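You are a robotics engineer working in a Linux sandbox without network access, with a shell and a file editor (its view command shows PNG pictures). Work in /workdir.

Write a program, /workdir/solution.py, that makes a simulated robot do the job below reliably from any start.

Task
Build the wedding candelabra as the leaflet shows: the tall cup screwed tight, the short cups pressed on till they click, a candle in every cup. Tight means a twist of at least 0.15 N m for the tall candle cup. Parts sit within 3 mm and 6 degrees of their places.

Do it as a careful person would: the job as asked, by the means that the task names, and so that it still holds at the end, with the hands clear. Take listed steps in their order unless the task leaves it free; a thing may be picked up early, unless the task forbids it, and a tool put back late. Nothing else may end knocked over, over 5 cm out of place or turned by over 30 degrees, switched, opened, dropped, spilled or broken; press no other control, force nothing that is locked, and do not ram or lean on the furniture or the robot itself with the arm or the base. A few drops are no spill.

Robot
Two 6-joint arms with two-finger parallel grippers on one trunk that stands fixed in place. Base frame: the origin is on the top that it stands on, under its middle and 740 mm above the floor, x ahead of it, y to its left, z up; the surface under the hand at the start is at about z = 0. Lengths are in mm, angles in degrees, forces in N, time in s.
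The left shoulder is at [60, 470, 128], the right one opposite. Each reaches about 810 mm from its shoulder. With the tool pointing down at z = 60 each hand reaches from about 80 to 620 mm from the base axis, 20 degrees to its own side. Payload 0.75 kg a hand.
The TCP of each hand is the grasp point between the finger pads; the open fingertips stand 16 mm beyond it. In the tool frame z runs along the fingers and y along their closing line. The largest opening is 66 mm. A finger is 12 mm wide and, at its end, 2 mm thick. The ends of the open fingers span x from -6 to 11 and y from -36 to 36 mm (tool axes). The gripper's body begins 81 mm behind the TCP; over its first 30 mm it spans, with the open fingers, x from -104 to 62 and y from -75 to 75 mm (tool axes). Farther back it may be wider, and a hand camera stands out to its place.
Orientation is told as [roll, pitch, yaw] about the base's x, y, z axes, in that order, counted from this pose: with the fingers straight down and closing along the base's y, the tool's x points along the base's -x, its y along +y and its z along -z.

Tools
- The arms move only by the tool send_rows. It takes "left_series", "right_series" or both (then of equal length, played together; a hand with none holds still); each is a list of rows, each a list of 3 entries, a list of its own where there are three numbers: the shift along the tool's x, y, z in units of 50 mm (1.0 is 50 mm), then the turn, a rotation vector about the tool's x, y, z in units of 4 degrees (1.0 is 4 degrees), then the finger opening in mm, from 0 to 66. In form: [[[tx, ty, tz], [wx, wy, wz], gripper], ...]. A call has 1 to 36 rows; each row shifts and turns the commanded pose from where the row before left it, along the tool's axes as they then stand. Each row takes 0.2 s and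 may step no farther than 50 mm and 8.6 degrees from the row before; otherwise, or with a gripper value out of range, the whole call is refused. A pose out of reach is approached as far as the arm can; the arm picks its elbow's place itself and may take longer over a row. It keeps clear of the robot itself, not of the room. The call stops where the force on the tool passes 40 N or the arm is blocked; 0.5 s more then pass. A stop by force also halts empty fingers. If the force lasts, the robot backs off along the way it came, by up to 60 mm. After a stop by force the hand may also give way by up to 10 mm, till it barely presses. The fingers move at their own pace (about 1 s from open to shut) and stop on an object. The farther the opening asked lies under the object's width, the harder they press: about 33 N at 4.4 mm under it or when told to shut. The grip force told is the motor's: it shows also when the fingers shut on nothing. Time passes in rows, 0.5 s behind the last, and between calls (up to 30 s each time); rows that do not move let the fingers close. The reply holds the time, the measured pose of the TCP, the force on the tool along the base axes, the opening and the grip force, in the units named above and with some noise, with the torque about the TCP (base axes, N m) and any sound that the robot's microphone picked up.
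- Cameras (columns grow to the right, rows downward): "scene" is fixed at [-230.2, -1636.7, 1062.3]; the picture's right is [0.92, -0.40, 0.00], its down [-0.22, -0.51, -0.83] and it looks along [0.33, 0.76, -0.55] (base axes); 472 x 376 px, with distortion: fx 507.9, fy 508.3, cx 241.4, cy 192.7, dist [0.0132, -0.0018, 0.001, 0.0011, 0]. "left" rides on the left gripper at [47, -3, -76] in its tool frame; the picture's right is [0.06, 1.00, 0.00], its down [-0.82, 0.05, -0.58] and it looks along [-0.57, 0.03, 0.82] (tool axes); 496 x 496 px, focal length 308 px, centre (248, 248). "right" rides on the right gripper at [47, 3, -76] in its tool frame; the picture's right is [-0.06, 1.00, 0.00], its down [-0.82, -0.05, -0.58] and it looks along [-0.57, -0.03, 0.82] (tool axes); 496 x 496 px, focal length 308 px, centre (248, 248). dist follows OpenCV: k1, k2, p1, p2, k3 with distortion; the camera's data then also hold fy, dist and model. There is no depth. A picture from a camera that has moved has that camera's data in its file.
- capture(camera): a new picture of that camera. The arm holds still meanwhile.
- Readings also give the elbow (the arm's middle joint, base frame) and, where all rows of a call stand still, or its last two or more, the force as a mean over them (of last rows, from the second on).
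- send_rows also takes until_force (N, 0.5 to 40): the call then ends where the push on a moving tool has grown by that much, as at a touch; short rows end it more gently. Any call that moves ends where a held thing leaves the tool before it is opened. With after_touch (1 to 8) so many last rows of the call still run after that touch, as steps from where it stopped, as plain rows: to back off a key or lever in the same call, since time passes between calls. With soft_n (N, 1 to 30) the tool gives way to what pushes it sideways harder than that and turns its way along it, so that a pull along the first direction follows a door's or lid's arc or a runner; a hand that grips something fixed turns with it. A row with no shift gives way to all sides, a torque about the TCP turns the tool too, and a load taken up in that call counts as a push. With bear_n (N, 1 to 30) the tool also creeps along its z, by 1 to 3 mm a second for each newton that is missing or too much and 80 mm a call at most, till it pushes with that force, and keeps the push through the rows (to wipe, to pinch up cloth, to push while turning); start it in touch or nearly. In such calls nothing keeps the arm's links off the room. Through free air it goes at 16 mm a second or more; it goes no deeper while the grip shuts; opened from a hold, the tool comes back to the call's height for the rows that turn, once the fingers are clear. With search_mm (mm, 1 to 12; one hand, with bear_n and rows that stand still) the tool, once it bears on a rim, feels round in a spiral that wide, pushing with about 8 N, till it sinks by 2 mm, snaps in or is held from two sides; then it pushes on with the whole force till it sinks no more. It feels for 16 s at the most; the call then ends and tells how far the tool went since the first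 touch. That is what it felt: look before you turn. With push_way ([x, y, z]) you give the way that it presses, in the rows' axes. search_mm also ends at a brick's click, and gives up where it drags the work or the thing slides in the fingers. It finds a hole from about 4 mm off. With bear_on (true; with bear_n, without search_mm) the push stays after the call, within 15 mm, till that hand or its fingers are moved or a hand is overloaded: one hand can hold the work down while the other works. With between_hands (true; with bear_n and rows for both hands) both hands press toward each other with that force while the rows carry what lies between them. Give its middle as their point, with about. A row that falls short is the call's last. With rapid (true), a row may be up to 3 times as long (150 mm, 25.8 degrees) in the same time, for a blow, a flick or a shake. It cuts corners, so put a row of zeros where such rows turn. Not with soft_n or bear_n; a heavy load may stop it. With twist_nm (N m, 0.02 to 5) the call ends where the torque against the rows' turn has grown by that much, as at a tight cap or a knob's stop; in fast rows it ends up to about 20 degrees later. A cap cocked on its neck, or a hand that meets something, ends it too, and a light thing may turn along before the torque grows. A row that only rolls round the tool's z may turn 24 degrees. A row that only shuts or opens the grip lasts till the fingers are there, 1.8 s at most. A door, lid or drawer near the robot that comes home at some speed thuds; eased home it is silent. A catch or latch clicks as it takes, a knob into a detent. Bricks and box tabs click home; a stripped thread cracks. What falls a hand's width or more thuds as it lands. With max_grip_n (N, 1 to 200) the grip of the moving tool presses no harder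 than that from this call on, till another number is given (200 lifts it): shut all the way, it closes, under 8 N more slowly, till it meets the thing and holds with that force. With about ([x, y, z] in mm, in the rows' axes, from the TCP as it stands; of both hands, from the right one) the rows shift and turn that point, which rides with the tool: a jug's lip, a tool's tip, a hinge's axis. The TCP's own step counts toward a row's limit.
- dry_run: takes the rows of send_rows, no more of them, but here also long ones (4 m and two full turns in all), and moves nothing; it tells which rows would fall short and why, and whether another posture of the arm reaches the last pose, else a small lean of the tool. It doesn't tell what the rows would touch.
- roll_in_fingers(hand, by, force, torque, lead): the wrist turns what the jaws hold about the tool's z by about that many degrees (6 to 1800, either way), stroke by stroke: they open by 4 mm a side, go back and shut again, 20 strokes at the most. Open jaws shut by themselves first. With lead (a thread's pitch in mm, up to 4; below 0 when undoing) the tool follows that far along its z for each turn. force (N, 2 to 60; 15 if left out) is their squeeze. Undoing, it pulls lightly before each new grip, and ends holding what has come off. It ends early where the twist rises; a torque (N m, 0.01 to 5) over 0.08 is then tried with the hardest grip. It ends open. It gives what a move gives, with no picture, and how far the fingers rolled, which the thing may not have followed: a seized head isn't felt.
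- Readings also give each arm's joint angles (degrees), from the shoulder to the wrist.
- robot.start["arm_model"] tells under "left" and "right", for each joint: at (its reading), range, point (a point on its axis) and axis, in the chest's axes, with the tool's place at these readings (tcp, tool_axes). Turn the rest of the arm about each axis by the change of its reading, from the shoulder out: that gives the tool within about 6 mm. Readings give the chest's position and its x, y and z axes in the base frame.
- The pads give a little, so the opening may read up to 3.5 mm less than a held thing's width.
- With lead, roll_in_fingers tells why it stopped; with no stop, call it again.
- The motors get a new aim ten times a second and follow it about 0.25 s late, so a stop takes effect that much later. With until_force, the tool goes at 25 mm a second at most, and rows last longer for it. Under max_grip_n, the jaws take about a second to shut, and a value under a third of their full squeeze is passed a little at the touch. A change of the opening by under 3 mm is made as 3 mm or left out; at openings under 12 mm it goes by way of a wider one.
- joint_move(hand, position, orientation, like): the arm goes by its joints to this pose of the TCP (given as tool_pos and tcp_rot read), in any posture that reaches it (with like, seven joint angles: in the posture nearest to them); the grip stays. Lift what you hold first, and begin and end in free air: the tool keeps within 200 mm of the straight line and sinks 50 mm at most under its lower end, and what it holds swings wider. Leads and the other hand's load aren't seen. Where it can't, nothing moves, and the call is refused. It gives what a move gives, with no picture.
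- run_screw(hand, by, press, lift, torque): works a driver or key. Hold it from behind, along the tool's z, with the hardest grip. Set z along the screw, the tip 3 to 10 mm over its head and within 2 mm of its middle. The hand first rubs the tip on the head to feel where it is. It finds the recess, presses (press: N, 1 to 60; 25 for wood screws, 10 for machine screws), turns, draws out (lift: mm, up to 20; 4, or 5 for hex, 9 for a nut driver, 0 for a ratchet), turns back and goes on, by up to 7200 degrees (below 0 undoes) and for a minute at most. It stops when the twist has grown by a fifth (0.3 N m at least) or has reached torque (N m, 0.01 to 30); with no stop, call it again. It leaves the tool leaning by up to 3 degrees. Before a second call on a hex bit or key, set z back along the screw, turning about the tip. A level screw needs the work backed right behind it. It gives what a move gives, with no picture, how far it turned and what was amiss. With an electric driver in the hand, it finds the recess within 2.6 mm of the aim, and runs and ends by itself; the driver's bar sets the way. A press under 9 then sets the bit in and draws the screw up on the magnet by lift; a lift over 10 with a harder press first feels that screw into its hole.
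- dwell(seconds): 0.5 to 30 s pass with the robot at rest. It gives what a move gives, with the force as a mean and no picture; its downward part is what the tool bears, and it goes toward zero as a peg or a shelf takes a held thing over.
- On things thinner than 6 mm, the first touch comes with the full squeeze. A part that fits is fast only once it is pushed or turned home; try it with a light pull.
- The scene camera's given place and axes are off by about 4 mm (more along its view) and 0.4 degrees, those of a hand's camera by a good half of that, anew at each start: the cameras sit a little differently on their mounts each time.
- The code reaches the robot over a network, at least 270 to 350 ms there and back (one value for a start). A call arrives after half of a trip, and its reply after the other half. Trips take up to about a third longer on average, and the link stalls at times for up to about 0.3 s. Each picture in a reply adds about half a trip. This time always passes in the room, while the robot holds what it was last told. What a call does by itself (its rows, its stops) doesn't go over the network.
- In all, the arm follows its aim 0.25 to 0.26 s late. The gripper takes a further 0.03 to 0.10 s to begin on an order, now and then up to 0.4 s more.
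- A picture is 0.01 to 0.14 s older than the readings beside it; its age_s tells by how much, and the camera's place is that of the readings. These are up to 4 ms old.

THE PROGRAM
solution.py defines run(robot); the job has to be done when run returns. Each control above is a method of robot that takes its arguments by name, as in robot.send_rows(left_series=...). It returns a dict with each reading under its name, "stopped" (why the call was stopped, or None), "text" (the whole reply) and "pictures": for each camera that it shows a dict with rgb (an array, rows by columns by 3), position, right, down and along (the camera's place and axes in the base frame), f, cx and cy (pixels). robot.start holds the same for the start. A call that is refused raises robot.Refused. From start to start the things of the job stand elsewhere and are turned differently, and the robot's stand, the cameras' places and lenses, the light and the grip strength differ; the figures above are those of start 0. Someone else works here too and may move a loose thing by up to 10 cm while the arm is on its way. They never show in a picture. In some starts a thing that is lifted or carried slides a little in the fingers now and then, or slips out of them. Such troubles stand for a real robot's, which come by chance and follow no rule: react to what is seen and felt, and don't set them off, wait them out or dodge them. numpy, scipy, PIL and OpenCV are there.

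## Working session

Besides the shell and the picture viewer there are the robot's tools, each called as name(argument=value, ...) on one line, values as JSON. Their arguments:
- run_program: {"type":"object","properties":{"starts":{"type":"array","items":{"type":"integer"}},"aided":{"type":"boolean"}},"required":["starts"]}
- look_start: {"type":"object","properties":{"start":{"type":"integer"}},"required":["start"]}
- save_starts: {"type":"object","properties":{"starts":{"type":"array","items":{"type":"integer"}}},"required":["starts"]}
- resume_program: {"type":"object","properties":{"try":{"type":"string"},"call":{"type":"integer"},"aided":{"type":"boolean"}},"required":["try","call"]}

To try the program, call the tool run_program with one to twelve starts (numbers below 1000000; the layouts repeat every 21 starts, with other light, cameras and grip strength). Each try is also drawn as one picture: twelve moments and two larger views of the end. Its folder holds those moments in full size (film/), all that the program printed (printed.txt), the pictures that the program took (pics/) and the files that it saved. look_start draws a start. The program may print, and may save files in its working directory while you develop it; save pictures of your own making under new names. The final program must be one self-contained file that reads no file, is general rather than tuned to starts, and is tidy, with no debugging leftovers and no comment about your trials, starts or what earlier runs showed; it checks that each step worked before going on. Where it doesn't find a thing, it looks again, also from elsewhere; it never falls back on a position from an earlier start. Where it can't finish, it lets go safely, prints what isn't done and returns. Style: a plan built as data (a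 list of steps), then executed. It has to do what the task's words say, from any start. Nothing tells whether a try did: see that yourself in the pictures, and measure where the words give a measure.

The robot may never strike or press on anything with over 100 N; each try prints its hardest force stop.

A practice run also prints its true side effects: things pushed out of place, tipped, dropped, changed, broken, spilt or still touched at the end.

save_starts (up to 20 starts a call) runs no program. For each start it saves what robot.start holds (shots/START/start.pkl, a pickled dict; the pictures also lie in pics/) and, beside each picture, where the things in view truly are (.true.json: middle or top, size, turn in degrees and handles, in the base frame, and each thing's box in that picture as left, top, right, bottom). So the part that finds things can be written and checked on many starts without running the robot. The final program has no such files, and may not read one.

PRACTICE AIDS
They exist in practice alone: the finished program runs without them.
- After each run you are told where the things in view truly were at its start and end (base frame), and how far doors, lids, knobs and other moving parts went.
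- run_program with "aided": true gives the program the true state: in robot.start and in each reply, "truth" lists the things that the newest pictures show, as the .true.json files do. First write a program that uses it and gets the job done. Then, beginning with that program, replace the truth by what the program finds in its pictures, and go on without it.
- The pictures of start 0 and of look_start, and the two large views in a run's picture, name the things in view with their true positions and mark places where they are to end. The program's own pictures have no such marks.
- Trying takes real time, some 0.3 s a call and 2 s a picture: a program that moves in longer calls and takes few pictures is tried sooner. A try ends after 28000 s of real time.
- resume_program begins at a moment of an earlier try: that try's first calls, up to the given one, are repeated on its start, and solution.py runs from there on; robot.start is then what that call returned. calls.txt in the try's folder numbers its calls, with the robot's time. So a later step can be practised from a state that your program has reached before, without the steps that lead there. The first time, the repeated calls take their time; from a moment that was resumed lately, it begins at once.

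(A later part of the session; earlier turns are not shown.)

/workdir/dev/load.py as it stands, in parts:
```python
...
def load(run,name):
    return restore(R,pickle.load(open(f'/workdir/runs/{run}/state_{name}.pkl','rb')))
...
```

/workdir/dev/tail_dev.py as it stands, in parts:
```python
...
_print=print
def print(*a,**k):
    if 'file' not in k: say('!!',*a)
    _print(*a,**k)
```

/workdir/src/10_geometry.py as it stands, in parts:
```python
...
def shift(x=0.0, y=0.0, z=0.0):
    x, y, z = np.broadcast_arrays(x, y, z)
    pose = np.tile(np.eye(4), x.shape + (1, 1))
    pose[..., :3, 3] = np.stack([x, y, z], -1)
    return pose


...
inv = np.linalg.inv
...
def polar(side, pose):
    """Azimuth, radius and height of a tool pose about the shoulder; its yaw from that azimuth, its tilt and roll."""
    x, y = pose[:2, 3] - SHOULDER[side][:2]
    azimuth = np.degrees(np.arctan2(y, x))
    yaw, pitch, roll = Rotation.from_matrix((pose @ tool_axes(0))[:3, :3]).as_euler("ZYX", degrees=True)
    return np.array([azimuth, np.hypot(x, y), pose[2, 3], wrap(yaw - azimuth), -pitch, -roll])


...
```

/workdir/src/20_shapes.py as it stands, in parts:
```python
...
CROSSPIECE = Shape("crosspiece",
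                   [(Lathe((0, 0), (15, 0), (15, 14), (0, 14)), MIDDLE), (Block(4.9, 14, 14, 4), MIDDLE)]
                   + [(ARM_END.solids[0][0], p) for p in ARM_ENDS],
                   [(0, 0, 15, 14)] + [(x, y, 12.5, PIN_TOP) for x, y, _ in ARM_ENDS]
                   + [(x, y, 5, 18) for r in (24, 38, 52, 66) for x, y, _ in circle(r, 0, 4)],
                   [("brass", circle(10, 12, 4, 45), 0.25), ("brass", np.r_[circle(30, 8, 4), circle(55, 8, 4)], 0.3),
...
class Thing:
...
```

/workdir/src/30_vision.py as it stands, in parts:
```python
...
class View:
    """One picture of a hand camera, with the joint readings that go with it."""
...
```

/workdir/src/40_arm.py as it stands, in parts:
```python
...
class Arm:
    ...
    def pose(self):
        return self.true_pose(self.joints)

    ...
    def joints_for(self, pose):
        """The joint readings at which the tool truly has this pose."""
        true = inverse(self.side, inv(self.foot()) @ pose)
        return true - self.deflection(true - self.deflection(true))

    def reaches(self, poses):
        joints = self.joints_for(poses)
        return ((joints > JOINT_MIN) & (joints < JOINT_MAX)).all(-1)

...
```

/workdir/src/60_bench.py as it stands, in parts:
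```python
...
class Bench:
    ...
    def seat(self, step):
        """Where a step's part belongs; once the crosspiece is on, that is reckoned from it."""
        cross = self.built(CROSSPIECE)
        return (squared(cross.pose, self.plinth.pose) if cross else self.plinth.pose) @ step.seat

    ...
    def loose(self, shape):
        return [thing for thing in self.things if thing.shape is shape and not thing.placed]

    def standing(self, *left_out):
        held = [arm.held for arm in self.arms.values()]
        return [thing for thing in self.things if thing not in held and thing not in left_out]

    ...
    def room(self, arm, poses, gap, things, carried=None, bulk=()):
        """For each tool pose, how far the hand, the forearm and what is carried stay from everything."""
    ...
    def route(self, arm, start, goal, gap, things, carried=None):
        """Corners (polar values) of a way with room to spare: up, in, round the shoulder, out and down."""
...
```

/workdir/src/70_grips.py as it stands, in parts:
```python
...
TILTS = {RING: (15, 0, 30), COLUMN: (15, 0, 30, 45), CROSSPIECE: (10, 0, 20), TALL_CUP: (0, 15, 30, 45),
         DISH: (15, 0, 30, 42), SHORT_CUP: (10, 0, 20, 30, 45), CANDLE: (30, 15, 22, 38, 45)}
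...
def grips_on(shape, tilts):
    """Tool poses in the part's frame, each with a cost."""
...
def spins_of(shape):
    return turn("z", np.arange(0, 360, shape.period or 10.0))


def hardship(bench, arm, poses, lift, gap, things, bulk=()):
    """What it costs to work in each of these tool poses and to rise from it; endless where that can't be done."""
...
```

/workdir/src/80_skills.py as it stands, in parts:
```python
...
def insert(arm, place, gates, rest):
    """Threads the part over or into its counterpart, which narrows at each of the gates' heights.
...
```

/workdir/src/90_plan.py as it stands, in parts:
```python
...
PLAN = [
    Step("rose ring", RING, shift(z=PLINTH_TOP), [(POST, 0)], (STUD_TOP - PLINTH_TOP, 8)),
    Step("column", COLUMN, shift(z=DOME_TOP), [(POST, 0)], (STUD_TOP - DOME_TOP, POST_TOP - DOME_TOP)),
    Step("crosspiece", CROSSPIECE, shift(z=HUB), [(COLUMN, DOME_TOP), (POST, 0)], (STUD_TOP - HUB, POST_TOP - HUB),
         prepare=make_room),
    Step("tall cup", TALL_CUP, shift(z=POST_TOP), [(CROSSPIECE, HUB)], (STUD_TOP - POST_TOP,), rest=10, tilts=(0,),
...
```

View /tmp/m.png

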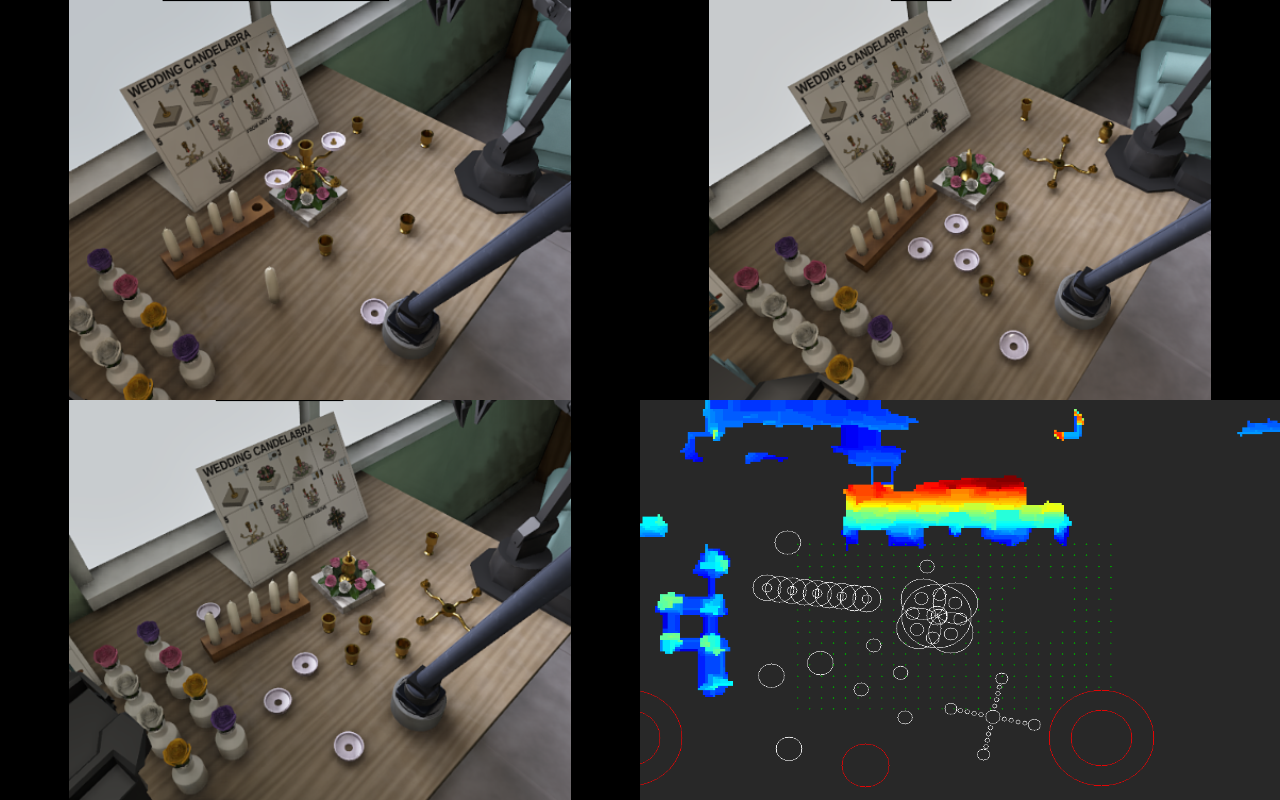

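```bash
cd /workdir && ls runs/023_start14/pics | wc -l; ls runs/023_start14/pics | tail -6; cat runs/023_start14/pics/000_left.json | head -c 700; echo; cat >> dev/load.py <<'E'
import json
from PIL import Image
def view_of(b,path,gap=66):
    p=json.load(open(path[:-4]+'.json'));p['rgb']=np.array(Image.open(path).convert('RGB'));side='left' if 'left' in path else 'right';a=b.arms[side]
    p=dict(p,position=p.get('position',p.get('pos')));a.reply={side+'_finger_gap':gap};return View(a,p)
E
cat > /tmp/t4.py <<'E'
import sys,time;sys.path.insert(0,'/workdir/dev')
from load import *
from load import _print
b=load('023_start18','1');t=b.loose(CROSSPIECE)[0];step=PLAN[2];a=b.arms['right'];others=b.standing(t)
for g,c in grips_on(CROSSPIECE,TILTS[CROSSPIECE]):
    tk=hardship(b,a,t.pose@spins_of(CROSSPIECE)@g,40,42,others);st=hardship(b,a,b.seat(step)@spins_of(CROSSPIECE)@g,step.entry+25,39,others);_print(tk,st)
    i,j=tk.argmin(),st.argmin();start=shift(z=40)@t.pose@spins_of(CROSSPIECE)[i]@g;goal=shift(z=step.entry+20)@b.seat(step)@spins_of(CROSSPIECE)[j]@g
    _print(polar('right',start),polar('right',goal),b.room(a,np.array([start,goal]),30,others,Thing(CROSSPIECE,inv(g))),b.route(a,start,goal,30,others,Thing(CROSSPIECE,inv(g))))
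    for z in (40,80,120,160,200,240): p=shift(z=z-40)@start;_print(z,a.reaches(p),b.room(a,p[None],30,others,Thing(CROSSPIECE,inv(g))),np.degrees(a.joints_for(p)))
E
python3 /tmp/t4.py
```

```text
304
926_right.json
926_right.png
928_right.json
928_right.png
930_right.json
930_right.png
{"position": [284.9, 122.4, 340.7], "right": [-0.0572, 0.9983, 0.009], "down": [0.8213, 0.0418, 0.569], "along": [0.5676, 0.0399, -0.8223], "f": 308.2, "cx": 248.0, "cy": 248.0, "age_s": 0.039}
[0.8 inf inf 0.7] [inf inf inf inf]
[ 77.2 225.0  56.6 -44.1  10.0  -0.0] [ 50.7 426.9 153.6 -13.4  10.0  -0.0] [27.4 22.1] [array([ 77.2, 225.0,  56.6, -44.1,  10.0,  -0.0]), array([ 77.2, 225.0, 180.0, -44.1,  10.0,  -0.0]), array([ 77.2, 225.0, 180.0, -44.1,  10.0,  -0.0]), array([ 77.2, 225.0, 180.0, -44.1,  10.0,  -0.0]), array([ 50.7, 426.9, 180.0, -13.4,  10.0,   0.0]), array([ 50.7, 426.9, 180.0, -13.4,  10.0,   0.0]), array([ 50.7, 426.9, 180.0, -13.4,  10.0,  -0.0]), array([ 50.7, 426.9, 153.6, -13.4,  10.0,  -0.0])]
40 True [27.4] [ 83.3 -19.5 145.3  -7.7  48.7  57.7]
80 True [61.6] [ 83.3 -24.6 140.4  -6.5  58.6  55.6]
120 True [63.7] [ 83.3 -27.9 134.6  -5.8  67.6  54.0]
160 True [63.7] [ 83.4 -29.7 128.0  -5.4  75.9  52.8]
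200 True [75.2] [ 83.4 -30.3 120.8  -5.2  83.7  51.7]
240 True [102.3] [ 83.4 -29.8 112.8  -5.1  91.1  50.6]
[0.4 inf inf 0.4] [inf inf inf inf]
[ 77.2 225.0  56.0 -44.1  -0.0  -0.0] [ 50.7 427.0 153.0 -13.4  -0.0  -0.0] [27.4 22.4] [array([ 77.2, 225.0,  56.0, -44.1,  -0.0,  -0.0]), array([ 77.2, 225.0, 180.0, -44.1,  -0.0,  -0.0]), array([ 77.2, 225.0, 180.0, -44.1,  -0.0,  -0.0]), array([ 77.2, 225.0, 180.0, -44.1,  -0.0,  -0.0]), array([ 50.7, 427.0, 180.0, -13.4,   0.0,  -0.0]), array([ 50.7, 427.0, 180.0, -13.4,   0.0,  -0.0]), array([ 50.7, 427.0, 180.0, -13.4,  -0.0,  -0.0]), array([ 50.7, 427.0, 153.0, -13.4,  -0.0,  -0.0])]
40 True [27.4] [ 76.4 -15.1 140.9   2.6  54.6  44.3]
80 True [61.6] [ 76.4 -19.9 136.2   2.6  64.1  44.3]
120 True [63.7] [ 76.4 -23.1 130.6   2.7  73.0  44.3]
160 True [63.7] [ 76.4 -25.0 124.2   2.7  81.2  44.3]
200 True [75.2] [ 76.5 -25.7 117.1   2.7  89.1  44.3]
240 True [102.3] [ 76.5 -25.4 109.1   2.7  96.7  44.3]
[1.5 inf inf 1.4] [inf inf inf inf]
[ 77.2 224.8  57.2 -44.2  20.0  -0.0] [ 50.7 426.8 154.2 -13.4  20.0  -0.0] [27.4 22.1] [array([ 77.2, 224.8,  57.2, -44.2,  20.0,  -0.0]), array([ 77.2, 224.8, 180.0, -44.2,  20.0,  -0.0]), array([ 77.2, 224.8, 180.0, -44.2,  20.0,  -0.0]), array([ 77.2, 224.8, 180.0, -44.2,  20.0,  -0.0]), array([ 50.7, 426.8, 180.0, -13.4,  20.0,   0.0]), array([ 50.7, 426.8, 180.0, -13.4,  20.0,   0.0]), array([ 50.7, 426.8, 180.0, -13.4,  20.0,  -0.0]), array([ 50.7, 426.8, 154.2, -13.4,  20.0,  -0.0])]
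40 True [27.4] [ 91.6 -22.3 149.6 -21.9  45.4  75.7]
80 True [61.6] [ 91.6 -28.0 144.6 -18.4  55.1  70.4]
120 True [63.7] [ 91.7 -31.6 138.7 -16.5  64.1  66.6]
160 True [63.7] [ 91.7 -33.5 132.1 -15.4  72.2  63.7]
200 True [75.2] [ 91.7 -34.2 124.9 -14.7  79.7  61.2]
240 True [102.3] [ 91.7 -33.7 116.9 -14.5  86.9  58.9]
```

```bash
cd /workdir && sed -n '150,215p' runs/023_start18/log.txt | cut -c1-150; grep -n -A3 ">> confirm" runs/023_start18/log.txt | cut -c1-170 | tail -4
```

```text
#232 r n1 at [ 327.4 -141.0   97.4] miss [ -0.3   1.0 -13.1] F [-3.2  0.5  2.1] S1.7 gap 32.1   
#233 r n1 at [ 327.3 -141.6   89.5] miss [-0.8  0.7 -3.9] F [1.9 0.9 0.6] S0.1 gap 32.1   
#234 r n1 at [ 327.4 -141.7   87.8] miss [-0.9  0.6 -1.6] F [-1.9  1.0  2.9] S2.4 gap 32.1   
#235 r n1 at [ 327.1 -142.0   86.0] miss [-1.3  0.5  0.6] F [-2.3  0.6  7.4] S6.8 gap 32.1   
#236 r n1 at [ 327.1 -141.8   85.2] miss [-1.1  0.7  3.8] F [-6.2  0.5  8.0] S7.2 gap 32.1   
#237 r n1 at [ 327.5 -142.3   88.8] miss [-1.2  0.0 -2.5] F [-3.5  1.6 -5.2] S-5.1 gap 32.1   
#238 r n1 at [ 328.1 -140.9   89.1] miss [ 0.2  0.5 -2.1] F [-3.5  1.4  3.1] S2.4 gap 31.8   
#239 r n1 at [ 328.6 -140.1   88.4] miss [1.1 0.7 3.3] F [-4.7  0.1 14.5] S13.9 gap 31.8   
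#240 r n1 at [ 328.5 -140.6   93.8] miss [ 0.6  0.4 -0.6] F [-3.2  0.3 -4.4] S-4.3 gap 31.8   
#241 r n1 at [ 328.7 -140.4   94.8] miss [0.9 0.4 0.4] F [-6.9  1.5 -2.3] S-2.1 gap 31.8   
#242 r n1 at [ 329.4 -141.2   95.0] miss [ 0.8 -0.6  0.6] F [-5.8  1.8 -3.4] S-3.2 gap 31.8   
#243 r n1 at [ 329.4 -141.2   95.1] miss [ 0.8 -0.6  0.7] F [-6.1  1.8 -3.3] S-3.2 gap 31.8   
#244 r n1 at [ 329.6 -139.1   92.7] miss [1.4 1.9 1.6] F [-3.0  1.4  6.2] S5.7 gap 31.5   
#245 r n1 at [ 330.3 -138.2   92.0] miss [2.5 2.0 4.9] F [-1.8  1.4  8.3] S7.8 gap 31.2   
#246 r n1 at [ 329.6 -138.0   96.7] miss [ 3.4  1.3 -1.3] F [-0.4 -0.5 -3.3] S-2.9 gap 30.9   
#247 r n1 at [ 329.6 -138.1   97.3] miss [ 3.3  1.3 -0.7] F [ 0.3 -0.2 -4.4] S-3.8 gap 30.9   
#248 r n1 at [ 329.6 -138.1   97.6] miss [ 3.3  1.2 -0.4] F [-0.4 -0.1 -2.6] S-2.0 gap 30.9   
#249 r n1 at [ 329.5 -138.5   98.9] miss [2.9 1.0 0.9] F [ 0.6  0.2 -4.7] S-3.9 gap 30.9   
#250 r n1 at [ 329.8 -138.8   95.0] miss [ 1.5 -0.6  0.1] F [ 8.9 -0.2  1.0] S0.8 gap 30.9   
#251 r n1 at [ 330.1 -138.8   93.0] miss [ 1.7 -0.7  2.1] F [ 4.2 -0.3  2.1] S2.0 gap 30.9   
#252 r n1 at [ 330.1 -138.9   91.3] miss [ 1.7 -0.9  4.4] F [0.7 0.7 9.7] S9.2 gap 30.9   
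#253 r n1 at [ 328.8 -141.0   94.6] miss [ 0.6 -0.1 -2.7] F [ 2.9  1.1 -3.9] S-3.4 gap 30.9   
#254 r n1 at [ 328.3 -141.7   95.2] miss [-0.3 -0.1 -2.1] F [ 1.5 -1.4 -2.8] S-2.5 gap 30.9   
#255 r n1 at [ 328.1 -141.6   95.4] miss [-0.4  0.1 -1.9] F [ 2.5 -1.5 -2.6] S-2.0 gap 30.9   
#256 r n1 at [ 327.9 -141.6   95.5] miss [-0.5  0.3 -1.8] F [ 2.6 -0.7 -2.5] S-1.8 gap 30.9   
#257 r n1 at [ 327.6 -141.4   91.5] miss [ 0.6 -0.8  0.0] F [ 7.6 -1.4  1.4] S1.3 gap 30.9   
#258 r n1 at [ 327.7 -141.6   90.2] miss [ 0.6 -1.0  2.7] F [ 1.7 -0.1  9.0] S8.7 gap 30.9   
#259 r n1 at [ 328.3 -142.0   95.7] miss [-0.5 -0.3 -0.5] F [-2.1  1.1 -4.0] S-3.7 gap 30.9   
#260 r n1 at [ 328.2 -142.3   96.6] miss [-0.8 -0.4  0.4] F [ 2.3  1.6 -0.4] S-0.1 gap 30.9   
#261 r n1 at [ 327.9 -142.4   96.5] miss [-1.1 -0.3  0.3] F [ 2.1  1.9 -2.4] S-1.9 gap 30.9   
#262 r n1 at [ 327.9 -142.4   96.6] miss [-1.1 -0.3  0.4] F [ 0.6  1.9 -2.1] S-1.6 gap 30.9   
#263 r n1 at [ 327.7 -142.3   93.3] miss [0.2 1.1 0.7] F [ 7.1  1.6 -0.1] S-0.3 gap 30.9   
#264 r n1 at [ 327.7 -142.4   90.2] miss [0.2 1.0 1.6] F [2.4 1.8 7.3] S7.1 gap 30.9   
#265 r n1 at [ 327.6 -142.1   89.0] miss [0.3 1.3 4.4] F [-1.3  0.2 11.9] S11.4 gap 30.9   
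#266 r n1 at [ 327.8 -142.5   95.1] miss [-1.2 -0.3  0.1] F [-1.4 -0.2 -4.1] S-4.0 gap 30.9   
#267 r n1 at [ 328.4 -141.1   96.2] miss [0.2 0.2 1.1] F [-5.7  0.9  3.4] S2.5 gap 30.9   
#268 r n1 at [ 329.7 -140.0   96.4] miss [ 2.0 -0.1  1.4] F [-3.6 -0.4  4.3] S3.3 gap 30.9   
#269 r n1 at [ 329.8 -139.9   96.3] miss [ 2.1 -0.1  1.3] F [-4.3  0.8  1.7] S0.9 gap 30.9   
#270 r n1 at [ 330.1 -138.6   94.2] miss [0.4 0.7 1.9] F [-11.0  -0.5   3.9] S2.9 gap 30.9   
#271 r n1 at [ 330.3 -138.2   92.0] miss [0.9 0.8 3.6] F [-3.4  0.4  9.9] S9.1 gap 30.9   
#272 r n1 at [ 328.8 -139.3   96.5] miss [ 1.8  1.1 -1.4] F [ 1.8 -0.4 -4.0] S-3.9 gap 30.9   
#273 r n1 at [ 328.5 -139.4   97.7] miss [ 1.6  1.2 -0.3] F [ 3.3 -2.0 -0.9] S-1.1 gap 30.9   
#274 r n1 at [ 328.3 -139.3   98.2] miss [1.6 1.4 0.2] F [ 0.8 -1.8 -4.4] S-3.7 gap 30.9   
#275 r n1 at [ 327.9 -138.9   98.3] miss [1.6 2.0 0.3] F [ 1.1 -1.2 -2.7] S-2.1 gap 30.9   
#276 r n1 at [ 328.7 -139.4   94.8] miss [ 1.5 -1.8  0.6] F [ 8.1 -0.2  1.1] S1.0 gap 30.9   
#277 r n1 at [ 328.9 -139.7   92.4] miss [ 1.4 -2.1  2.1] F [ 3.1 -2.2  5.6] S5.4 gap 30.9   
#278 r n1 at [ 328.6 -139.9   91.5] miss [ 1.1 -2.0  5.2] F [-2.7 -1.6 12.2] S11.4 gap 30.9   
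#279 r n1 at [ 329.5 -140.1   97.5] miss [1.8 0.0 0.1] F [-0.9 -0.4 -3.0] S-2.7 gap 30.9   
#280 r n1 at [ 328.5 -141.7   98.3] miss [-0.1 -0.3  0.8] F [ 3.1  0.6 -3.2] S-2.3 gap 30.9   
#281 r n1 at [ 328.1 -142.1   98.3] miss [-0.7 -0.3  0.8] F [ 4.2  0.2 -2.4] S-1.6 gap 30.9   
#282 r n1 at [ 327.8 -142.4   98.2] miss [-1.1 -0.2  0.7] F [ 3.8  0.3 -3.3] S-2.5 gap 30.9   
#283 r n1 at [ 327.6 -142.4   94.1] miss [ 1.5 -0.3 -0.1] F [10.2  0.3  1.4] S1.4 gap 30.9   
#284 r n1 at [ 327.4 -142.4   91.2] miss [ 1.4 -0.1  1.0] F [ 5.0 -0.3  6.1] S6.3 gap 30.9   
#285 r n1 at [ 327.3 -142.3   90.6] miss [ 1.4 -0.0  4.4] F [ 1.8 -0.1 13.4] S12.9 gap 30.9   
#286 r n1 at [ 327.2 -142.0   98.6] miss [-1.3  0.5  2.0] F [-1.8  0.8 -2.9] S-2.6 gap 30.9   
#287 r n1 at [ 328.4 -142.5   99.5] miss [-0.9 -0.8  2.9] F [2.0 1.5 1.0] S0.5 gap 30.9   
#288 r n1 at [ 328.4 -142.5   99.4] miss [-0.9 -0.8  2.9] F [-1.3  2.2 -1.3] S-1.2 gap 30.9   
#289 r n1 at [ 328.5 -142.6   99.6] miss [-0.8 -0.9  3.0] F [-0.7  2.2 -0.6] S-0.5 gap 30.9   
#290 r n1 at [ 328.0 -142.6   98.0] miss [-1.0  2.2  2.4] F [-2.4  2.7  9.7] S8.9 gap 30.9   
!! column: the column sticks 64 mm above its place
>> back_off 
#291 r n1 at [ 328.0 -142.7   96.7] miss [-1.1  2.2  1.1] F [-0.2  1.7  4.2] S3.8 gap 30.9   
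#292 r n20 at [ 329.4 -144.7  191.3] miss [-0.6 -2.3 -3.1] F [ 0.9 -0.8 -3.5] S-3.4 gap 30.9   
#293 l n1 at [356.3 523.1 279.4] miss [ 1.4  0.1 -0.4] F [-1.5 -0.1 -1.6] S-0.3 gap 66.0   
>> sight_seat 
#294 look ('bra column', [328.0, -141.0, 220.0], -82.0, 12) ('rose ring', [323.0, -142.0, 43.0], -97.0, 0) ('ble plinth', [323.0, -144.0, 58.0], -98.0
307:>> confirm 
308-#375 look ('ble plinth', [326.0, -140.0, 58.0], -98.0, 0) ('bra column', [326.0, -140.0, 62.0], -81.0, 0) ('rose ring', [326.0, -139.0, 43.0], -97.0, 0)
309-   fit29 column q0.66 d [ 0.1 -0.8  3.3  0.0 -0.0 -0.0] at [ 326.7 -145.5   37.3] lean 0.0 yaw 62.2
310-== state 1 at call 375
```

```bash
cd /workdir && sed -n '118,150p;215,226p;285,310p' runs/023_start18/log.txt | cut -c1-190
```

```text
   fit13 column q0.68 d [ 0.1 -0.0 -0.1 -0.0  0.1  0.0] at [ 349.9 -154.2  141.1] lean 0.0 yaw 62.4
   fit14 column q0.66 d [ 0.1 -0.0 -0.1  0.0  0.1 -0.0] at [ 349.9 -154.2  141.1] lean 0.0 yaw 62.4
#208 r n5 at [ 304.7 -131.4  137.8] miss [-1.2  0.2 -3.3] F [ 7.8 -0.7  0.9] S-0.3 gap 32.1   
#209 look ('bra column', [303.0, -127.0, 164.0], -93.0, 1) ('ble plinth', [325.0, -140.0, 58.0], -98.0, 0) ('rose ring', [326.0, -139.0, 43.0], -97.0, 0)
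   fit15 column q0.71 d [ 0.0  0.1  0.0 -0.2  0.1  0.1] at [ 304.4 -131.4  137.6] lean 0.8 yaw 62.2
   fit16 column q0.73 d [ 0.0  0.1  0.0 -0.3  0.1  0.1] at [ 304.3 -131.3  137.6] lean 0.8 yaw 62.3
#210 r n3 at [ 327.9 -141.4  142.5] miss [0.8 0.2 1.4] F [-4.4 -0.4 -2.0] S-1.2 gap 32.1   
#211 look ('bra column', [327.0, -137.0, 169.0], -93.0, 0) ('rose ring', [326.0, -139.0, 43.0], -97.0, 0) ('ble plinth', [325.0, -140.0, 58.0], -98.0, 0)
   fit17 column q0.65 d [-0.1 -0.1  0.1  0.1 -0.1 -0.0] at [ 328.1 -141.5  142.5] lean 0.2 yaw 62.2
   fit18 column q0.70 d [-0.0 -0.2  0.0  0.3  0.0 -0.1] at [ 328.2 -141.8  142.5] lean 0.2 yaw 62.2
   fit19 post q0.81 d [ 0.4  0.6 -0.3  0.0  0.0 -0.0] at [ 328.4 -141.4   -0.3] lean 0.0 yaw -7.8
>> insert column [ 328.4 -141.4   33.7] held [13.4  0.2 33.3 -0.2 14.7  0.3]
#212 r n1 at [ 328.9 -142.0  137.9] miss [-0.1 -0.8  1.0] F [1.1 0.0 1.8] S1.3 gap 32.1   
#213 r n1 at [ 328.2 -142.7  132.1] miss [-1.1 -0.7 -0.8] F [ 0.5 -0.5  1.3] S0.9 gap 32.1   
#214 r n1 at [ 328.4 -142.2  128.9] miss [-0.6 -0.5  0.1] F [0.8 0.0 1.6] S1.2 gap 32.1   
#215 r n1 at [ 327.6 -141.1  125.2] miss [-0.3  0.8  0.4] F [ 0.6 -0.5  1.1] S0.6 gap 32.1   
#216 r n1 at [ 328.3 -140.1  120.7] miss [ 0.9  0.9 -0.0] F [ 1.0 -0.6  1.6] S1.2 gap 32.1   
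#217 r n1 at [ 328.8 -143.1  120.2] miss [-1.0 -1.4 -0.5] F [-3.1  0.8 -3.3] S-2.8 gap 32.1   
#218 r n1 at [ 328.9 -140.9  120.9] miss [ 0.7 -0.1  0.2] F [-0.5 -0.6 -0.3] S-0.7 gap 32.1   
#219 r n1 at [ 328.7 -141.2  120.8] miss [ 0.4 -0.1  0.1] F [-1.8  0.1 -0.9] S-0.5 gap 32.1   
#220 r n1 at [ 328.6 -141.5  117.6] miss [ 0.1 -0.2 -3.1] F [-5.3 -0.0 -1.9] S-1.4 gap 32.1   
#221 r n1 at [ 328.8 -141.2  117.5] miss [ 0.4 -0.2 -3.2] F [-2.6 -0.2  0.7] S0.6 gap 32.1   
#222 r n1 at [ 328.9 -140.9  115.4] miss [ 0.7 -0.1 -5.3] F [-2.9 -0.6 -1.5] S-1.3 gap 32.1   
#223 r n1 at [ 329.0 -141.0  114.0] miss [ 0.7 -0.2 -6.7] F [-2.1  0.1 -0.4] S-0.6 gap 32.1   
#224 r n1 at [ 329.1 -140.9  112.5] miss [ 0.9 -0.2 -8.2] F [-1.4 -1.2 -0.3] S-0.4 gap 32.1   
#225 r n1 at [ 328.6 -140.9  107.3] miss [ 0.5  0.2 -3.2] F [ 5.6 -0.4 -0.1] S-0.6 gap 32.1   
#226 r n1 at [ 327.8 -141.5  107.5] miss [-0.5  0.4 -3.0] F [-3.3 -0.1 -2.8] S-2.4 gap 32.1   
#227 r n1 at [ 328.0 -141.3  104.5] miss [-0.2  0.4 -6.1] F [-5.5 -0.1 -2.8] S-2.3 gap 32.1   
#228 r n1 at [ 328.2 -141.0  103.2] miss [ 0.2  0.4 -7.3] F [-4.4 -0.1  1.8] S1.5 gap 32.1   
#229 r n1 at [ 328.2 -140.9  103.2] miss [ 0.3  0.4 -7.3] F [-6.5  0.0  1.8] S2.1 gap 32.1   
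#230 r n1 at [ 328.2 -140.9  103.0] miss [ 0.3  0.5 -7.5] F [-4.1  0.8  4.6] S4.2 gap 32.1   
#231 r n1 at [ 327.9 -140.9  100.9] miss [ 0.0  0.7 -9.6] F [-5.7 -0.1  3.0] S3.2 gap 32.1   
#232 r n1 at [ 327.4 -141.0   97.4] miss [ -0.3   1.0 -13.1] F [-3.2  0.5  2.1] S1.7 gap 32.1   
#294 look ('bra column', [328.0, -141.0, 220.0], -82.0, 12) ('rose ring', [323.0, -142.0, 43.0], -97.0, 0) ('ble plinth', [323.0, -144.0, 58.0], -98.0, 0)
   fit20 column q0.40 d [ 0.6  0.2 -0.3 -0.0  0.4  0.0] at [ 328.8 -145.5  192.4] lean 1.2 yaw 62.0
   fit21 column q0.67 d [-0.5 -0.0  0.6 -0.0 10.4 -0.0] at [ 326.7 -149.9  193.2] lean 11.2 yaw 62.0
#295 r n6 at [ 270.5 -157.9  136.9] miss [-0.4 -1.6 -4.1] F [ 4.7 -0.9  0.3] S-0.7 gap 30.9   
#296 look ('bra column', [269.0, -154.0, 164.0], -82.0, 1) ('ble plinth', [323.0, -144.0, 58.0], -98.0, 0) ('rose ring', [323.0, -142.0, 43.0], -97.0, 0)
   fit22 column q0.71 d [ 0.3 -0.0 -0.2  0.1  0.1 -0.1] at [ 270.5 -158.7  137.0] lean 0.6 yaw 62.0
   fit23 column q0.70 d [ 0.2 -0.0 -0.2  0.1  0.1 -0.0] at [ 270.5 -158.6  137.0] lean 0.6 yaw 61.9
#297 r n7 at [ 350.2 -200.7  140.6] miss [-0.6 -2.3 -0.5] F [-4.0  0.7 -2.2] S-1.4 gap 30.9   
#298 look ('bra column', [349.0, -196.0, 168.0], -82.0, 1) ('ble plinth', [323.0, -144.0, 58.0], -98.0, 0) ('rose ring', [323.0, -142.0, 43.0], -97.0, 0)
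   fit24 column q0.67 d [-0.2  0.1  0.2 -0.0 -0.0  0.1] at [ 350.3 -200.6  140.1] lean 0.1 yaw 62.1
   fit25 column q0.68 d [-0.2  0.1  0.2 -0.1 -0.1  0.0] at [ 350.3 -200.6  140.1] lean 0.1 yaw 62.2
#299 r n5 at [ 329.6 -141.7  140.6] miss [ 1.4 -1.1 -0.4] F [-4.6 -0.7 -1.7] S-1.4 gap 30.9   
#354 r n1 at [ 327.4 -143.0   82.0] miss [2.6 0.5 0.3] F [ 2.8  0.3 -1.6] S-1.6 gap 30.9   
#355 r n1 at [ 327.4 -143.1   81.4] miss [ 1.3 -0.9  3.3] F [ 3.0 -0.1  1.7] S1.8 gap 30.9   
#356 r n1 at [ 327.4 -143.0   78.9] miss [ 1.4 -0.8  4.9] F [ 0.2 -1.3  3.2] S2.9 gap 30.9   
#357 r n1 at [ 327.3 -143.0   75.8] miss [ 1.3 -0.7  5.8] F [-1.0  0.7  4.3] S4.2 gap 30.9   
#358 r n1 at [ 327.3 -143.1   73.1] miss [ 1.2 -0.8  7.1] F [0.1 0.5 4.5] S4.4 gap 30.9   
#359 r n1 at [ 327.5 -143.2   70.5] miss [ 1.2 -1.0  8.5] F [-1.0  0.5  6.4] S6.3 gap 30.9   
#360 r n1 at [ 327.5 -143.4   65.1] miss [ 1.1 -1.1  7.1] F [-1.7 -0.5  6.1] S6.1 gap 30.9   
#361 r n1 at [ 327.3 -143.6   59.3] miss [ 0.9 -1.1  5.3] F [-1.6 -0.6  5.0] S4.9 gap 30.9   
#362 r n1 at [ 327.4 -143.9   54.6] miss [ 0.7 -1.4  4.6] F [1.3 1.1 3.3] S3.3 gap 30.9   
#363 r n1 at [ 327.4 -143.9   50.4] miss [ 0.7 -1.3  4.4] F [-1.3 -0.7  2.8] S2.7 gap 30.9   
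#364 r n1 at [ 327.4 -143.9   45.9] miss [ 0.7 -1.4  3.9] F [-1.6 -0.0  4.4] S4.2 gap 30.9   
#365 r n1 at [ 327.5 -143.9   44.1] miss [ 0.8 -1.4  4.1] F [-1.3  0.3  4.4] S4.2 gap 30.9   
#366 r n1 at [ 327.0 -143.8   42.1] miss [ 0.5 -1.0  4.1] F [-0.7 -0.7  3.5] S3.3 gap 30.9   
#367 r n1 at [ 327.3 -143.8   39.2] miss [ 0.6 -1.2  3.2] F [-0.3 -0.1  2.7] S2.5 gap 30.9   
#368 r n1 at [ 327.0 -144.1   37.2] miss [ 0.3 -1.2  3.1] F [-0.8  0.2  1.5] S1.1 gap 30.9   
#369 r n1 at [ 327.0 -143.7   35.5] miss [ 0.5 -0.9  3.5] F [0.2 0.3 1.2] S1.0 gap 30.9   
#370 r n1 at [ 327.4 -143.6   34.6] miss [ 0.9 -1.2  4.6] F [-6.2  0.4  7.8] S6.8 gap 30.9   
#371 r n1 at [ 327.5 -143.4   34.4] miss [ 1.1 -1.0  6.4] F [-6.6 -0.8 13.8] S12.7 gap 30.9   
>> let_go column at [ 326.0 -145.3   34.1] off [1.5 1.9 0.4]
#372 r n1 at [ 329.4 -140.2   70.4] miss [ 0.9 -1.2  6.5] F [ 3.1  0.2 -1.7] S-0.9 gap 30.9   
#373 r n1 at [ 329.2 -140.6   70.5] miss [ 0.4 -1.3  6.5] F [ 0.4  0.6 -2.3] S-2.1 gap 41.7   
#374 r n11 at [ 330.4 -143.9  127.5] miss [-1.7 -3.2  2.2] F [ 0.9  0.5 -3.2] S-2.9 gap 41.7   
>> confirm 
#375 look ('ble plinth', [326.0, -140.0, 58.0], -98.0, 0) ('bra column', [326.0, -140.0, 62.0], -81.0, 0) ('rose ring', [326.0, -139.0, 43.0], -97.0, 0)
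   fit29 column q0.66 d [ 0.1 -0.8  3.3  0.0 -0.0 -0.0] at [ 326.7 -145.5   37.3] lean 0.0 yaw 62.2
== state 1 at call 375
```

```bash
cd /workdir && cat > dev/ins.py <<'E'
import sys,glob,re,collections
R=collections.defaultdict(list)
for run in sys.argv[1:]:
  for d in sorted(glob.glob(f'/workdir/runs/{run}_start*'),key=lambda s:int(s.split('start')[1])):
    cur=None
    for l in open(d+'/log.txt'):
        if l.startswith('>> insert'): cur=[l[10:l.index('[')].strip(),[],[]];continue
        if cur and l.startswith(('>>','!!')):
            z,S=cur[1:];ups=sum(1 for a,b,s in zip(z,z[1:],S) if b>a+2.5 and s>4)
            R[cur[0]].append(f"{d.split('start')[1]}:{len(z)}/{ups}/{max(S):.0f}"+('!' if l[0]=='!' else ''));cur=None
        m=cur and re.match(r'#\d+ \w n\d+ at \[(.*?)\].* S(\S+)',l)
        if m: cur[1].append(float(m[1].split()[2]));cur[2].append(float(m[2]))
for k,v in R.items():
    odd=[x for x in v if x.split('/')[1]!='0'];print(k,len(v),'mean calls %.0f'%(sum(int(x.split(':')[1].split('/')[0]) for x in v)/len(v)),'with retries',len(odd),' '.join(odd))
E
python3 dev/ins.py 022 023
```

```text
rose ring 20 mean calls 48 with retries 2 14:61/2/12 18:56/1/7
column 19 mean calls 53 with retries 9 4:78/6/10 5:67/3/15 7:44/1/14 12:75/5/15 14:58/3/12 15:59/3/10 16:95/7/11 18:79/9/14! 18:71/3/13
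crosspiece 17 mean calls 30 with retries 5 2:38/4/13 5:37/1/7 4:46/4/12 15:41/3/12 16:44/3/12
tall cup 16 mean calls 18 with retries 1 5:58/3/8
drip dish 63 mean calls 23 with retries 0 
short cup 60 mean calls 16 with retries 2 11:30/1/11 12:65/2/12
candle 68 mean calls 22 with retries 2 12:126/9/7! 12:110/9/9!
```

```bash
cd /workdir && show(){ awk -v pat=">> insert $2" 'index($0,pat)==1{p=1;print;next} /^(>>|!!)/{if(p)exit} p' runs/$1/log.txt | sed -E 's/ r n1 at//; s/gap//' | cut -c1-110 | tail -n +$3 | head -$4; }; show 023_start16 crosspiece 1 44; show 023_start15 crosspiece 12 30
```

```text
>> insert crosspiece [ 350.8 -117.6   89.7] held [ 9.7 -0.0 13.3  8.1 19.6 44.4]
#415 [ 350.5 -118.6  136.0] miss [-0.9 -0.4 -1.2] F [ 1.8 -0.3  0.5] S0.1  31.5   
#416 [ 350.6 -118.3  132.8] miss [-0.7 -0.3 -0.3] F [0.6 0.9 0.2] S-0.2  31.5   
#417 [ 350.7 -117.8  129.8] miss [-0.2 -0.1  0.8] F [-0.0  1.3  1.3] S1.0  31.5   
#418 [ 351.3 -117.5  125.3] miss [ 0.3 -0.3  0.5] F [ 0.8 -0.9  0.4] S-0.0  31.5   
#419 [ 351.7 -117.0  120.8] miss [ 1.0 -0.4  0.1] F [ 1.4 -0.7  0.2] S-0.2  31.5   
#420 [ 350.6 -118.6  120.1] miss [-0.9 -0.5 -0.6] F [-2.4  1.2 -3.6] S-3.3  31.5   
#421 [ 350.2 -118.6  120.1] miss [-1.1 -0.2 -0.6] F [-3.0  1.0 -2.9] S-3.1  31.5   
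#422 [ 351.4 -116.1  121.0] miss [1.5 0.5 0.3] F [ 1.2  0.5 -1.5] S-1.8  31.5   
#423 [ 350.8 -117.5  120.5] miss [ 0.1  0.1 -0.2] F [-1.1  0.7 -2.5] S-2.2  31.5   
#424 [ 350.9 -117.8  118.1] miss [-0.2 -0.2 -2.6] F [-4.4 -0.3 -3.0] S-2.7  31.5   
#425 [ 350.7 -117.9  115.5] miss [-0.3 -0.1 -5.2] F [-4.5 -1.4 -2.4] S-2.5  31.5   
#426 [ 351.3 -117.3  114.9] miss [ 0.6 -0.2 -5.8] F [-1.6 -0.8 -0.3] S-0.6  31.5   
#427 [ 351.3 -117.1  112.8] miss [ 0.6 -0.1 -7.9] F [-2.2  0.3 -1.6] S-1.6  31.5   
#428 [ 351.1 -117.6  106.4] miss [ 0.2 -0.2 -4.4] F [ 6.4  0.1 -1.6] S-1.9  31.5   
#429 [ 350.7 -117.7  104.0] miss [-0.2 -0.0 -6.8] F [-4.3 -0.9 -3.1] S-2.8  31.5   
#430 [ 350.7 -117.8  101.8] miss [-0.2 -0.1 -9.0] F [-2.8  1.0 -2.1] S-2.4  31.5   
#431 [ 350.8 -117.6  100.1] miss [ -0.1  -0.0 -10.7] F [-3.3  0.9 -2.4] S-2.2  31.5   
#432 [ 350.5 -117.6   99.6] miss [-0.2  0.2  3.5] F [2.2 0.3 4.9] S4.3  31.5   
#433 [ 350.9 -117.8   99.5] miss [-0.1 -0.2  5.4] F [-5.4  0.3 10.2] S9.2  31.5   
#434 [ 352.0 -117.1  105.6] miss [ 1.1 -0.6  0.1] F [-1.7  0.5 -5.4] S-5.1  31.5   
#435 [ 349.7 -117.3  105.6] miss [-0.5  1.0  0.1] F [-3.9 -0.4 -4.4] S-4.2  31.5   
#436 [ 350.2 -117.8  105.9] miss [-0.5  0.3  0.4] F [-5.4  0.5 -4.4] S-4.1  31.5   
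#437 [ 351.9 -117.9  101.9] miss [ 0.5 -1.0  0.0] F [-1.0  1.1  3.8] S3.4  31.5   
#438 [ 350.9 -117.8   99.5] miss [-0.1 -0.2  1.6] F [-0.8  2.7  4.5] S4.0  31.5   
#439 [ 350.9 -117.7   99.2] miss [-0.0 -0.1  3.3] F [-5.9  1.9 12.0] S11.0  31.5   
#440 [ 351.6 -118.7  103.4] miss [-0.3 -1.4 -1.8] F [-1.7 -0.4 -5.9] S-5.7  31.5   
#441 [ 351.9 -117.1  104.4] miss [ 1.1 -0.6 -0.8] F [-0.5  1.5 -1.0] S-1.4  31.5   
#442 [ 351.9 -117.0  104.4] miss [ 1.2 -0.5 -0.8] F [0.3 3.0 0.0] S-0.4  31.5   
#443 [ 351.8 -117.0  104.3] miss [ 1.1 -0.4 -0.9] F [-2.7  3.3 -4.5] S-4.2  31.5   
#444 [ 351.8 -116.5  102.0] miss [0.3 1.3 1.7] F [-1.9  1.5  1.7] S1.3  31.5   
#445 [ 352.0 -116.2  100.7] miss [0.7 1.3 4.4] F [-5.0  0.5 12.7] S11.9  31.5   
#446 [ 352.0 -116.5  104.7] miss [ 1.6 -0.2 -2.0] F [-1.4 -0.2 -5.2] S-5.1  31.5   
#447 [ 352.2 -115.9  105.2] miss [ 2.2 -0.0 -1.5] F [-1.9 -2.7 -1.2] S-1.5  31.5   
#448 [ 352.4 -116.0  105.2] miss [ 2.2 -0.2 -1.5] F [-2.4 -0.8 -3.3] S-3.1  31.5   
#449 [ 352.3 -116.0  105.1] miss [ 2.2 -0.1 -1.6] F [ 0.7 -2.0 -2.5] S-2.3  31.5   
#450 [ 352.2 -116.3  101.6] miss [ 0.5 -1.4  0.5] F [-0.7 -0.2  1.2] S0.9  31.5   
#451 [ 352.0 -116.3   99.8] miss [ 0.4 -1.2  2.7] F [-4.9  0.1 11.7] S10.8  31.5   
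#452 [ 351.2 -117.3  101.7] miss [ 0.5 -0.1 -4.1] F [ 0.0  1.1 -6.3] S-5.9  31.5   
#453 [ 348.9 -116.8  101.8] miss [-0.6  1.9 -4.0] F [-0.7 -1.4 -2.8] S-2.5  31.5   
#454 [ 349.9 -118.3   95.9] miss [ 0.0 -1.1 -1.9] F [ 6.9 -1.3 -0.7] S-0.7  31.5   
#455 [ 350.0 -118.2   93.9] miss [ 0.2 -1.2 -1.9] F [ 1.6 -1.6  0.0] S-0.3  31.5   
#456 [ 349.9 -117.9   92.1] miss [ 0.4 -0.9 -1.7] F [ 2.9 -1.6  0.6] S0.5  31.5   
#457 [ 349.9 -118.1   91.4] miss [ 0.2 -1.0 -0.4] F [ 3.6 -1.3  1.6] S1.6  31.5   
#367 [ 358.8 -111.9  105.2] miss [ 0.7 -0.7 -4.6] F [ 7.5 -0.6 -1.6] S-1.8  31.5   
#368 [ 357.4 -112.1  104.8] miss [-0.4  0.2 -5.0] F [-3.5  0.1 -4.2] S-4.0  31.5   
#369 [ 357.2 -112.4  101.5] miss [-0.8  0.1 -8.2] F [-6.7  0.9 -4.1] S-4.0  31.5   
#370 [ 357.1 -112.3  100.3] miss [-0.8  0.2 -9.4] F [-2.9 -0.0 -2.0] S-2.4  31.5   
#371 [ 358.1 -111.4  100.0] miss [0.6 0.1 3.6] F [2.1 0.0 5.0] S4.4  31.5   
#372 [ 358.1 -111.1   99.7] miss [0.8 0.2 5.3] F [-4.1 -0.2 12.6] S11.9  31.5   
#373 [ 358.1 -110.5  106.1] miss [1.3 0.7 0.4] F [-3.5 -0.9 -5.9] S-5.7  31.5   
#374 [ 358.2 -111.8  106.7] miss [ 0.4 -0.2  1.0] F [-3.4 -0.0 -3.5] S-3.2  31.5   
#375 [ 359.0 -111.3  104.0] miss [ 1.2 -0.5  1.4] F [ 7.0  0.5 -0.7] S-0.8  31.5   
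#376 [ 358.5 -111.0  100.1] miss [ 1.2 -0.0  1.5] F [-1.2  0.4  1.0] S1.0  31.5   
#377 [ 358.4 -111.1   99.8] miss [1.0 0.0 3.2] F [-0.3  0.5  6.8] S6.3  31.5   
#378 [ 358.3 -111.2   99.6] miss [0.9 0.0 5.0] F [-3.6  0.7  9.0] S8.4  31.5   
#379 [ 358.5 -111.0  104.6] miss [ 1.1  0.0 -1.0] F [-1.8  0.0 -5.3] S-5.1  31.5   
#380 [ 359.1 -111.1  105.5] miss [ 1.5 -0.5 -0.1] F [ 0.3  0.3 -1.6] S-2.0  31.5   
#381 [ 359.4 -111.2  105.5] miss [ 1.6 -0.7 -0.1] F [-0.9 -0.4 -2.5] S-2.6  31.5   
#382 [ 359.5 -111.6  101.5] miss [0.2 0.3 0.0] F [-1.0  1.7  3.8] S3.4  31.5   
#383 [ 358.7 -110.8  100.6] miss [0.3 1.4 3.1] F [-2.9  2.0  6.2] S5.6  31.5   
#384 [ 358.7 -110.7  100.5] miss [0.3 1.4 5.0] F [-4.3  2.1 12.7] S11.8  31.5   
#385 [ 357.4 -112.6  102.7] miss [-0.8 -0.1 -3.7] F [-0.3 -0.8 -6.1] S-5.8  31.5   
#386 [ 357.9 -110.1  103.6] miss [ 1.4  1.1 -2.9] F [-0.0 -1.6  0.0] S-0.4  31.5   
#387 [ 358.5 -110.6  100.6] miss [ 0.0 -0.9  1.1] F [-1.2 -3.4  8.2] S7.6  31.5   
#388 [ 357.7 -111.0  104.2] miss [ 0.6  0.6 -2.4] F [-1.7  0.3 -4.6] S-4.4  31.5   
#389 [ 355.3 -110.4  105.0] miss [-0.5  2.8 -1.6] F [ 0.9  0.4 -1.8] S-1.4  31.5   
#390 [ 356.5 -111.6  104.9] miss [-0.6  1.2 -1.7] F [ 1.6  1.0 -1.7] S-1.7  31.5   
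#391 [ 357.1 -112.8   98.0] miss [ 0.1 -1.4 -2.9] F [ 6.9 -0.2 -1.5] S-1.5  31.5   
#392 [ 357.1 -112.7   96.4] miss [ 0.1 -1.4 -0.5] F [ 1.9 -0.2  0.4] S0.1  31.5   
#393 [ 356.9 -112.8   95.5] miss [-0.1 -1.3  0.6] F [1.8 0.2 0.5] S0.4  31.5   
#394 [ 357.2 -112.2   91.8] miss [ 0.6 -1.1 -1.1] F [-2.2  0.6 -1.7] S-1.7  31.5   
#395 [ 357.5 -112.4   91.4] miss [ 0.6 -1.5  0.5] F [0.0 0.7 3.2] S3.0  31.5   
#396 [ 358.0 -111.8   91.4] miss [ 1.4 -1.5  2.5] F [-0.4 -0.0  5.2] S5.0  31.5   
```

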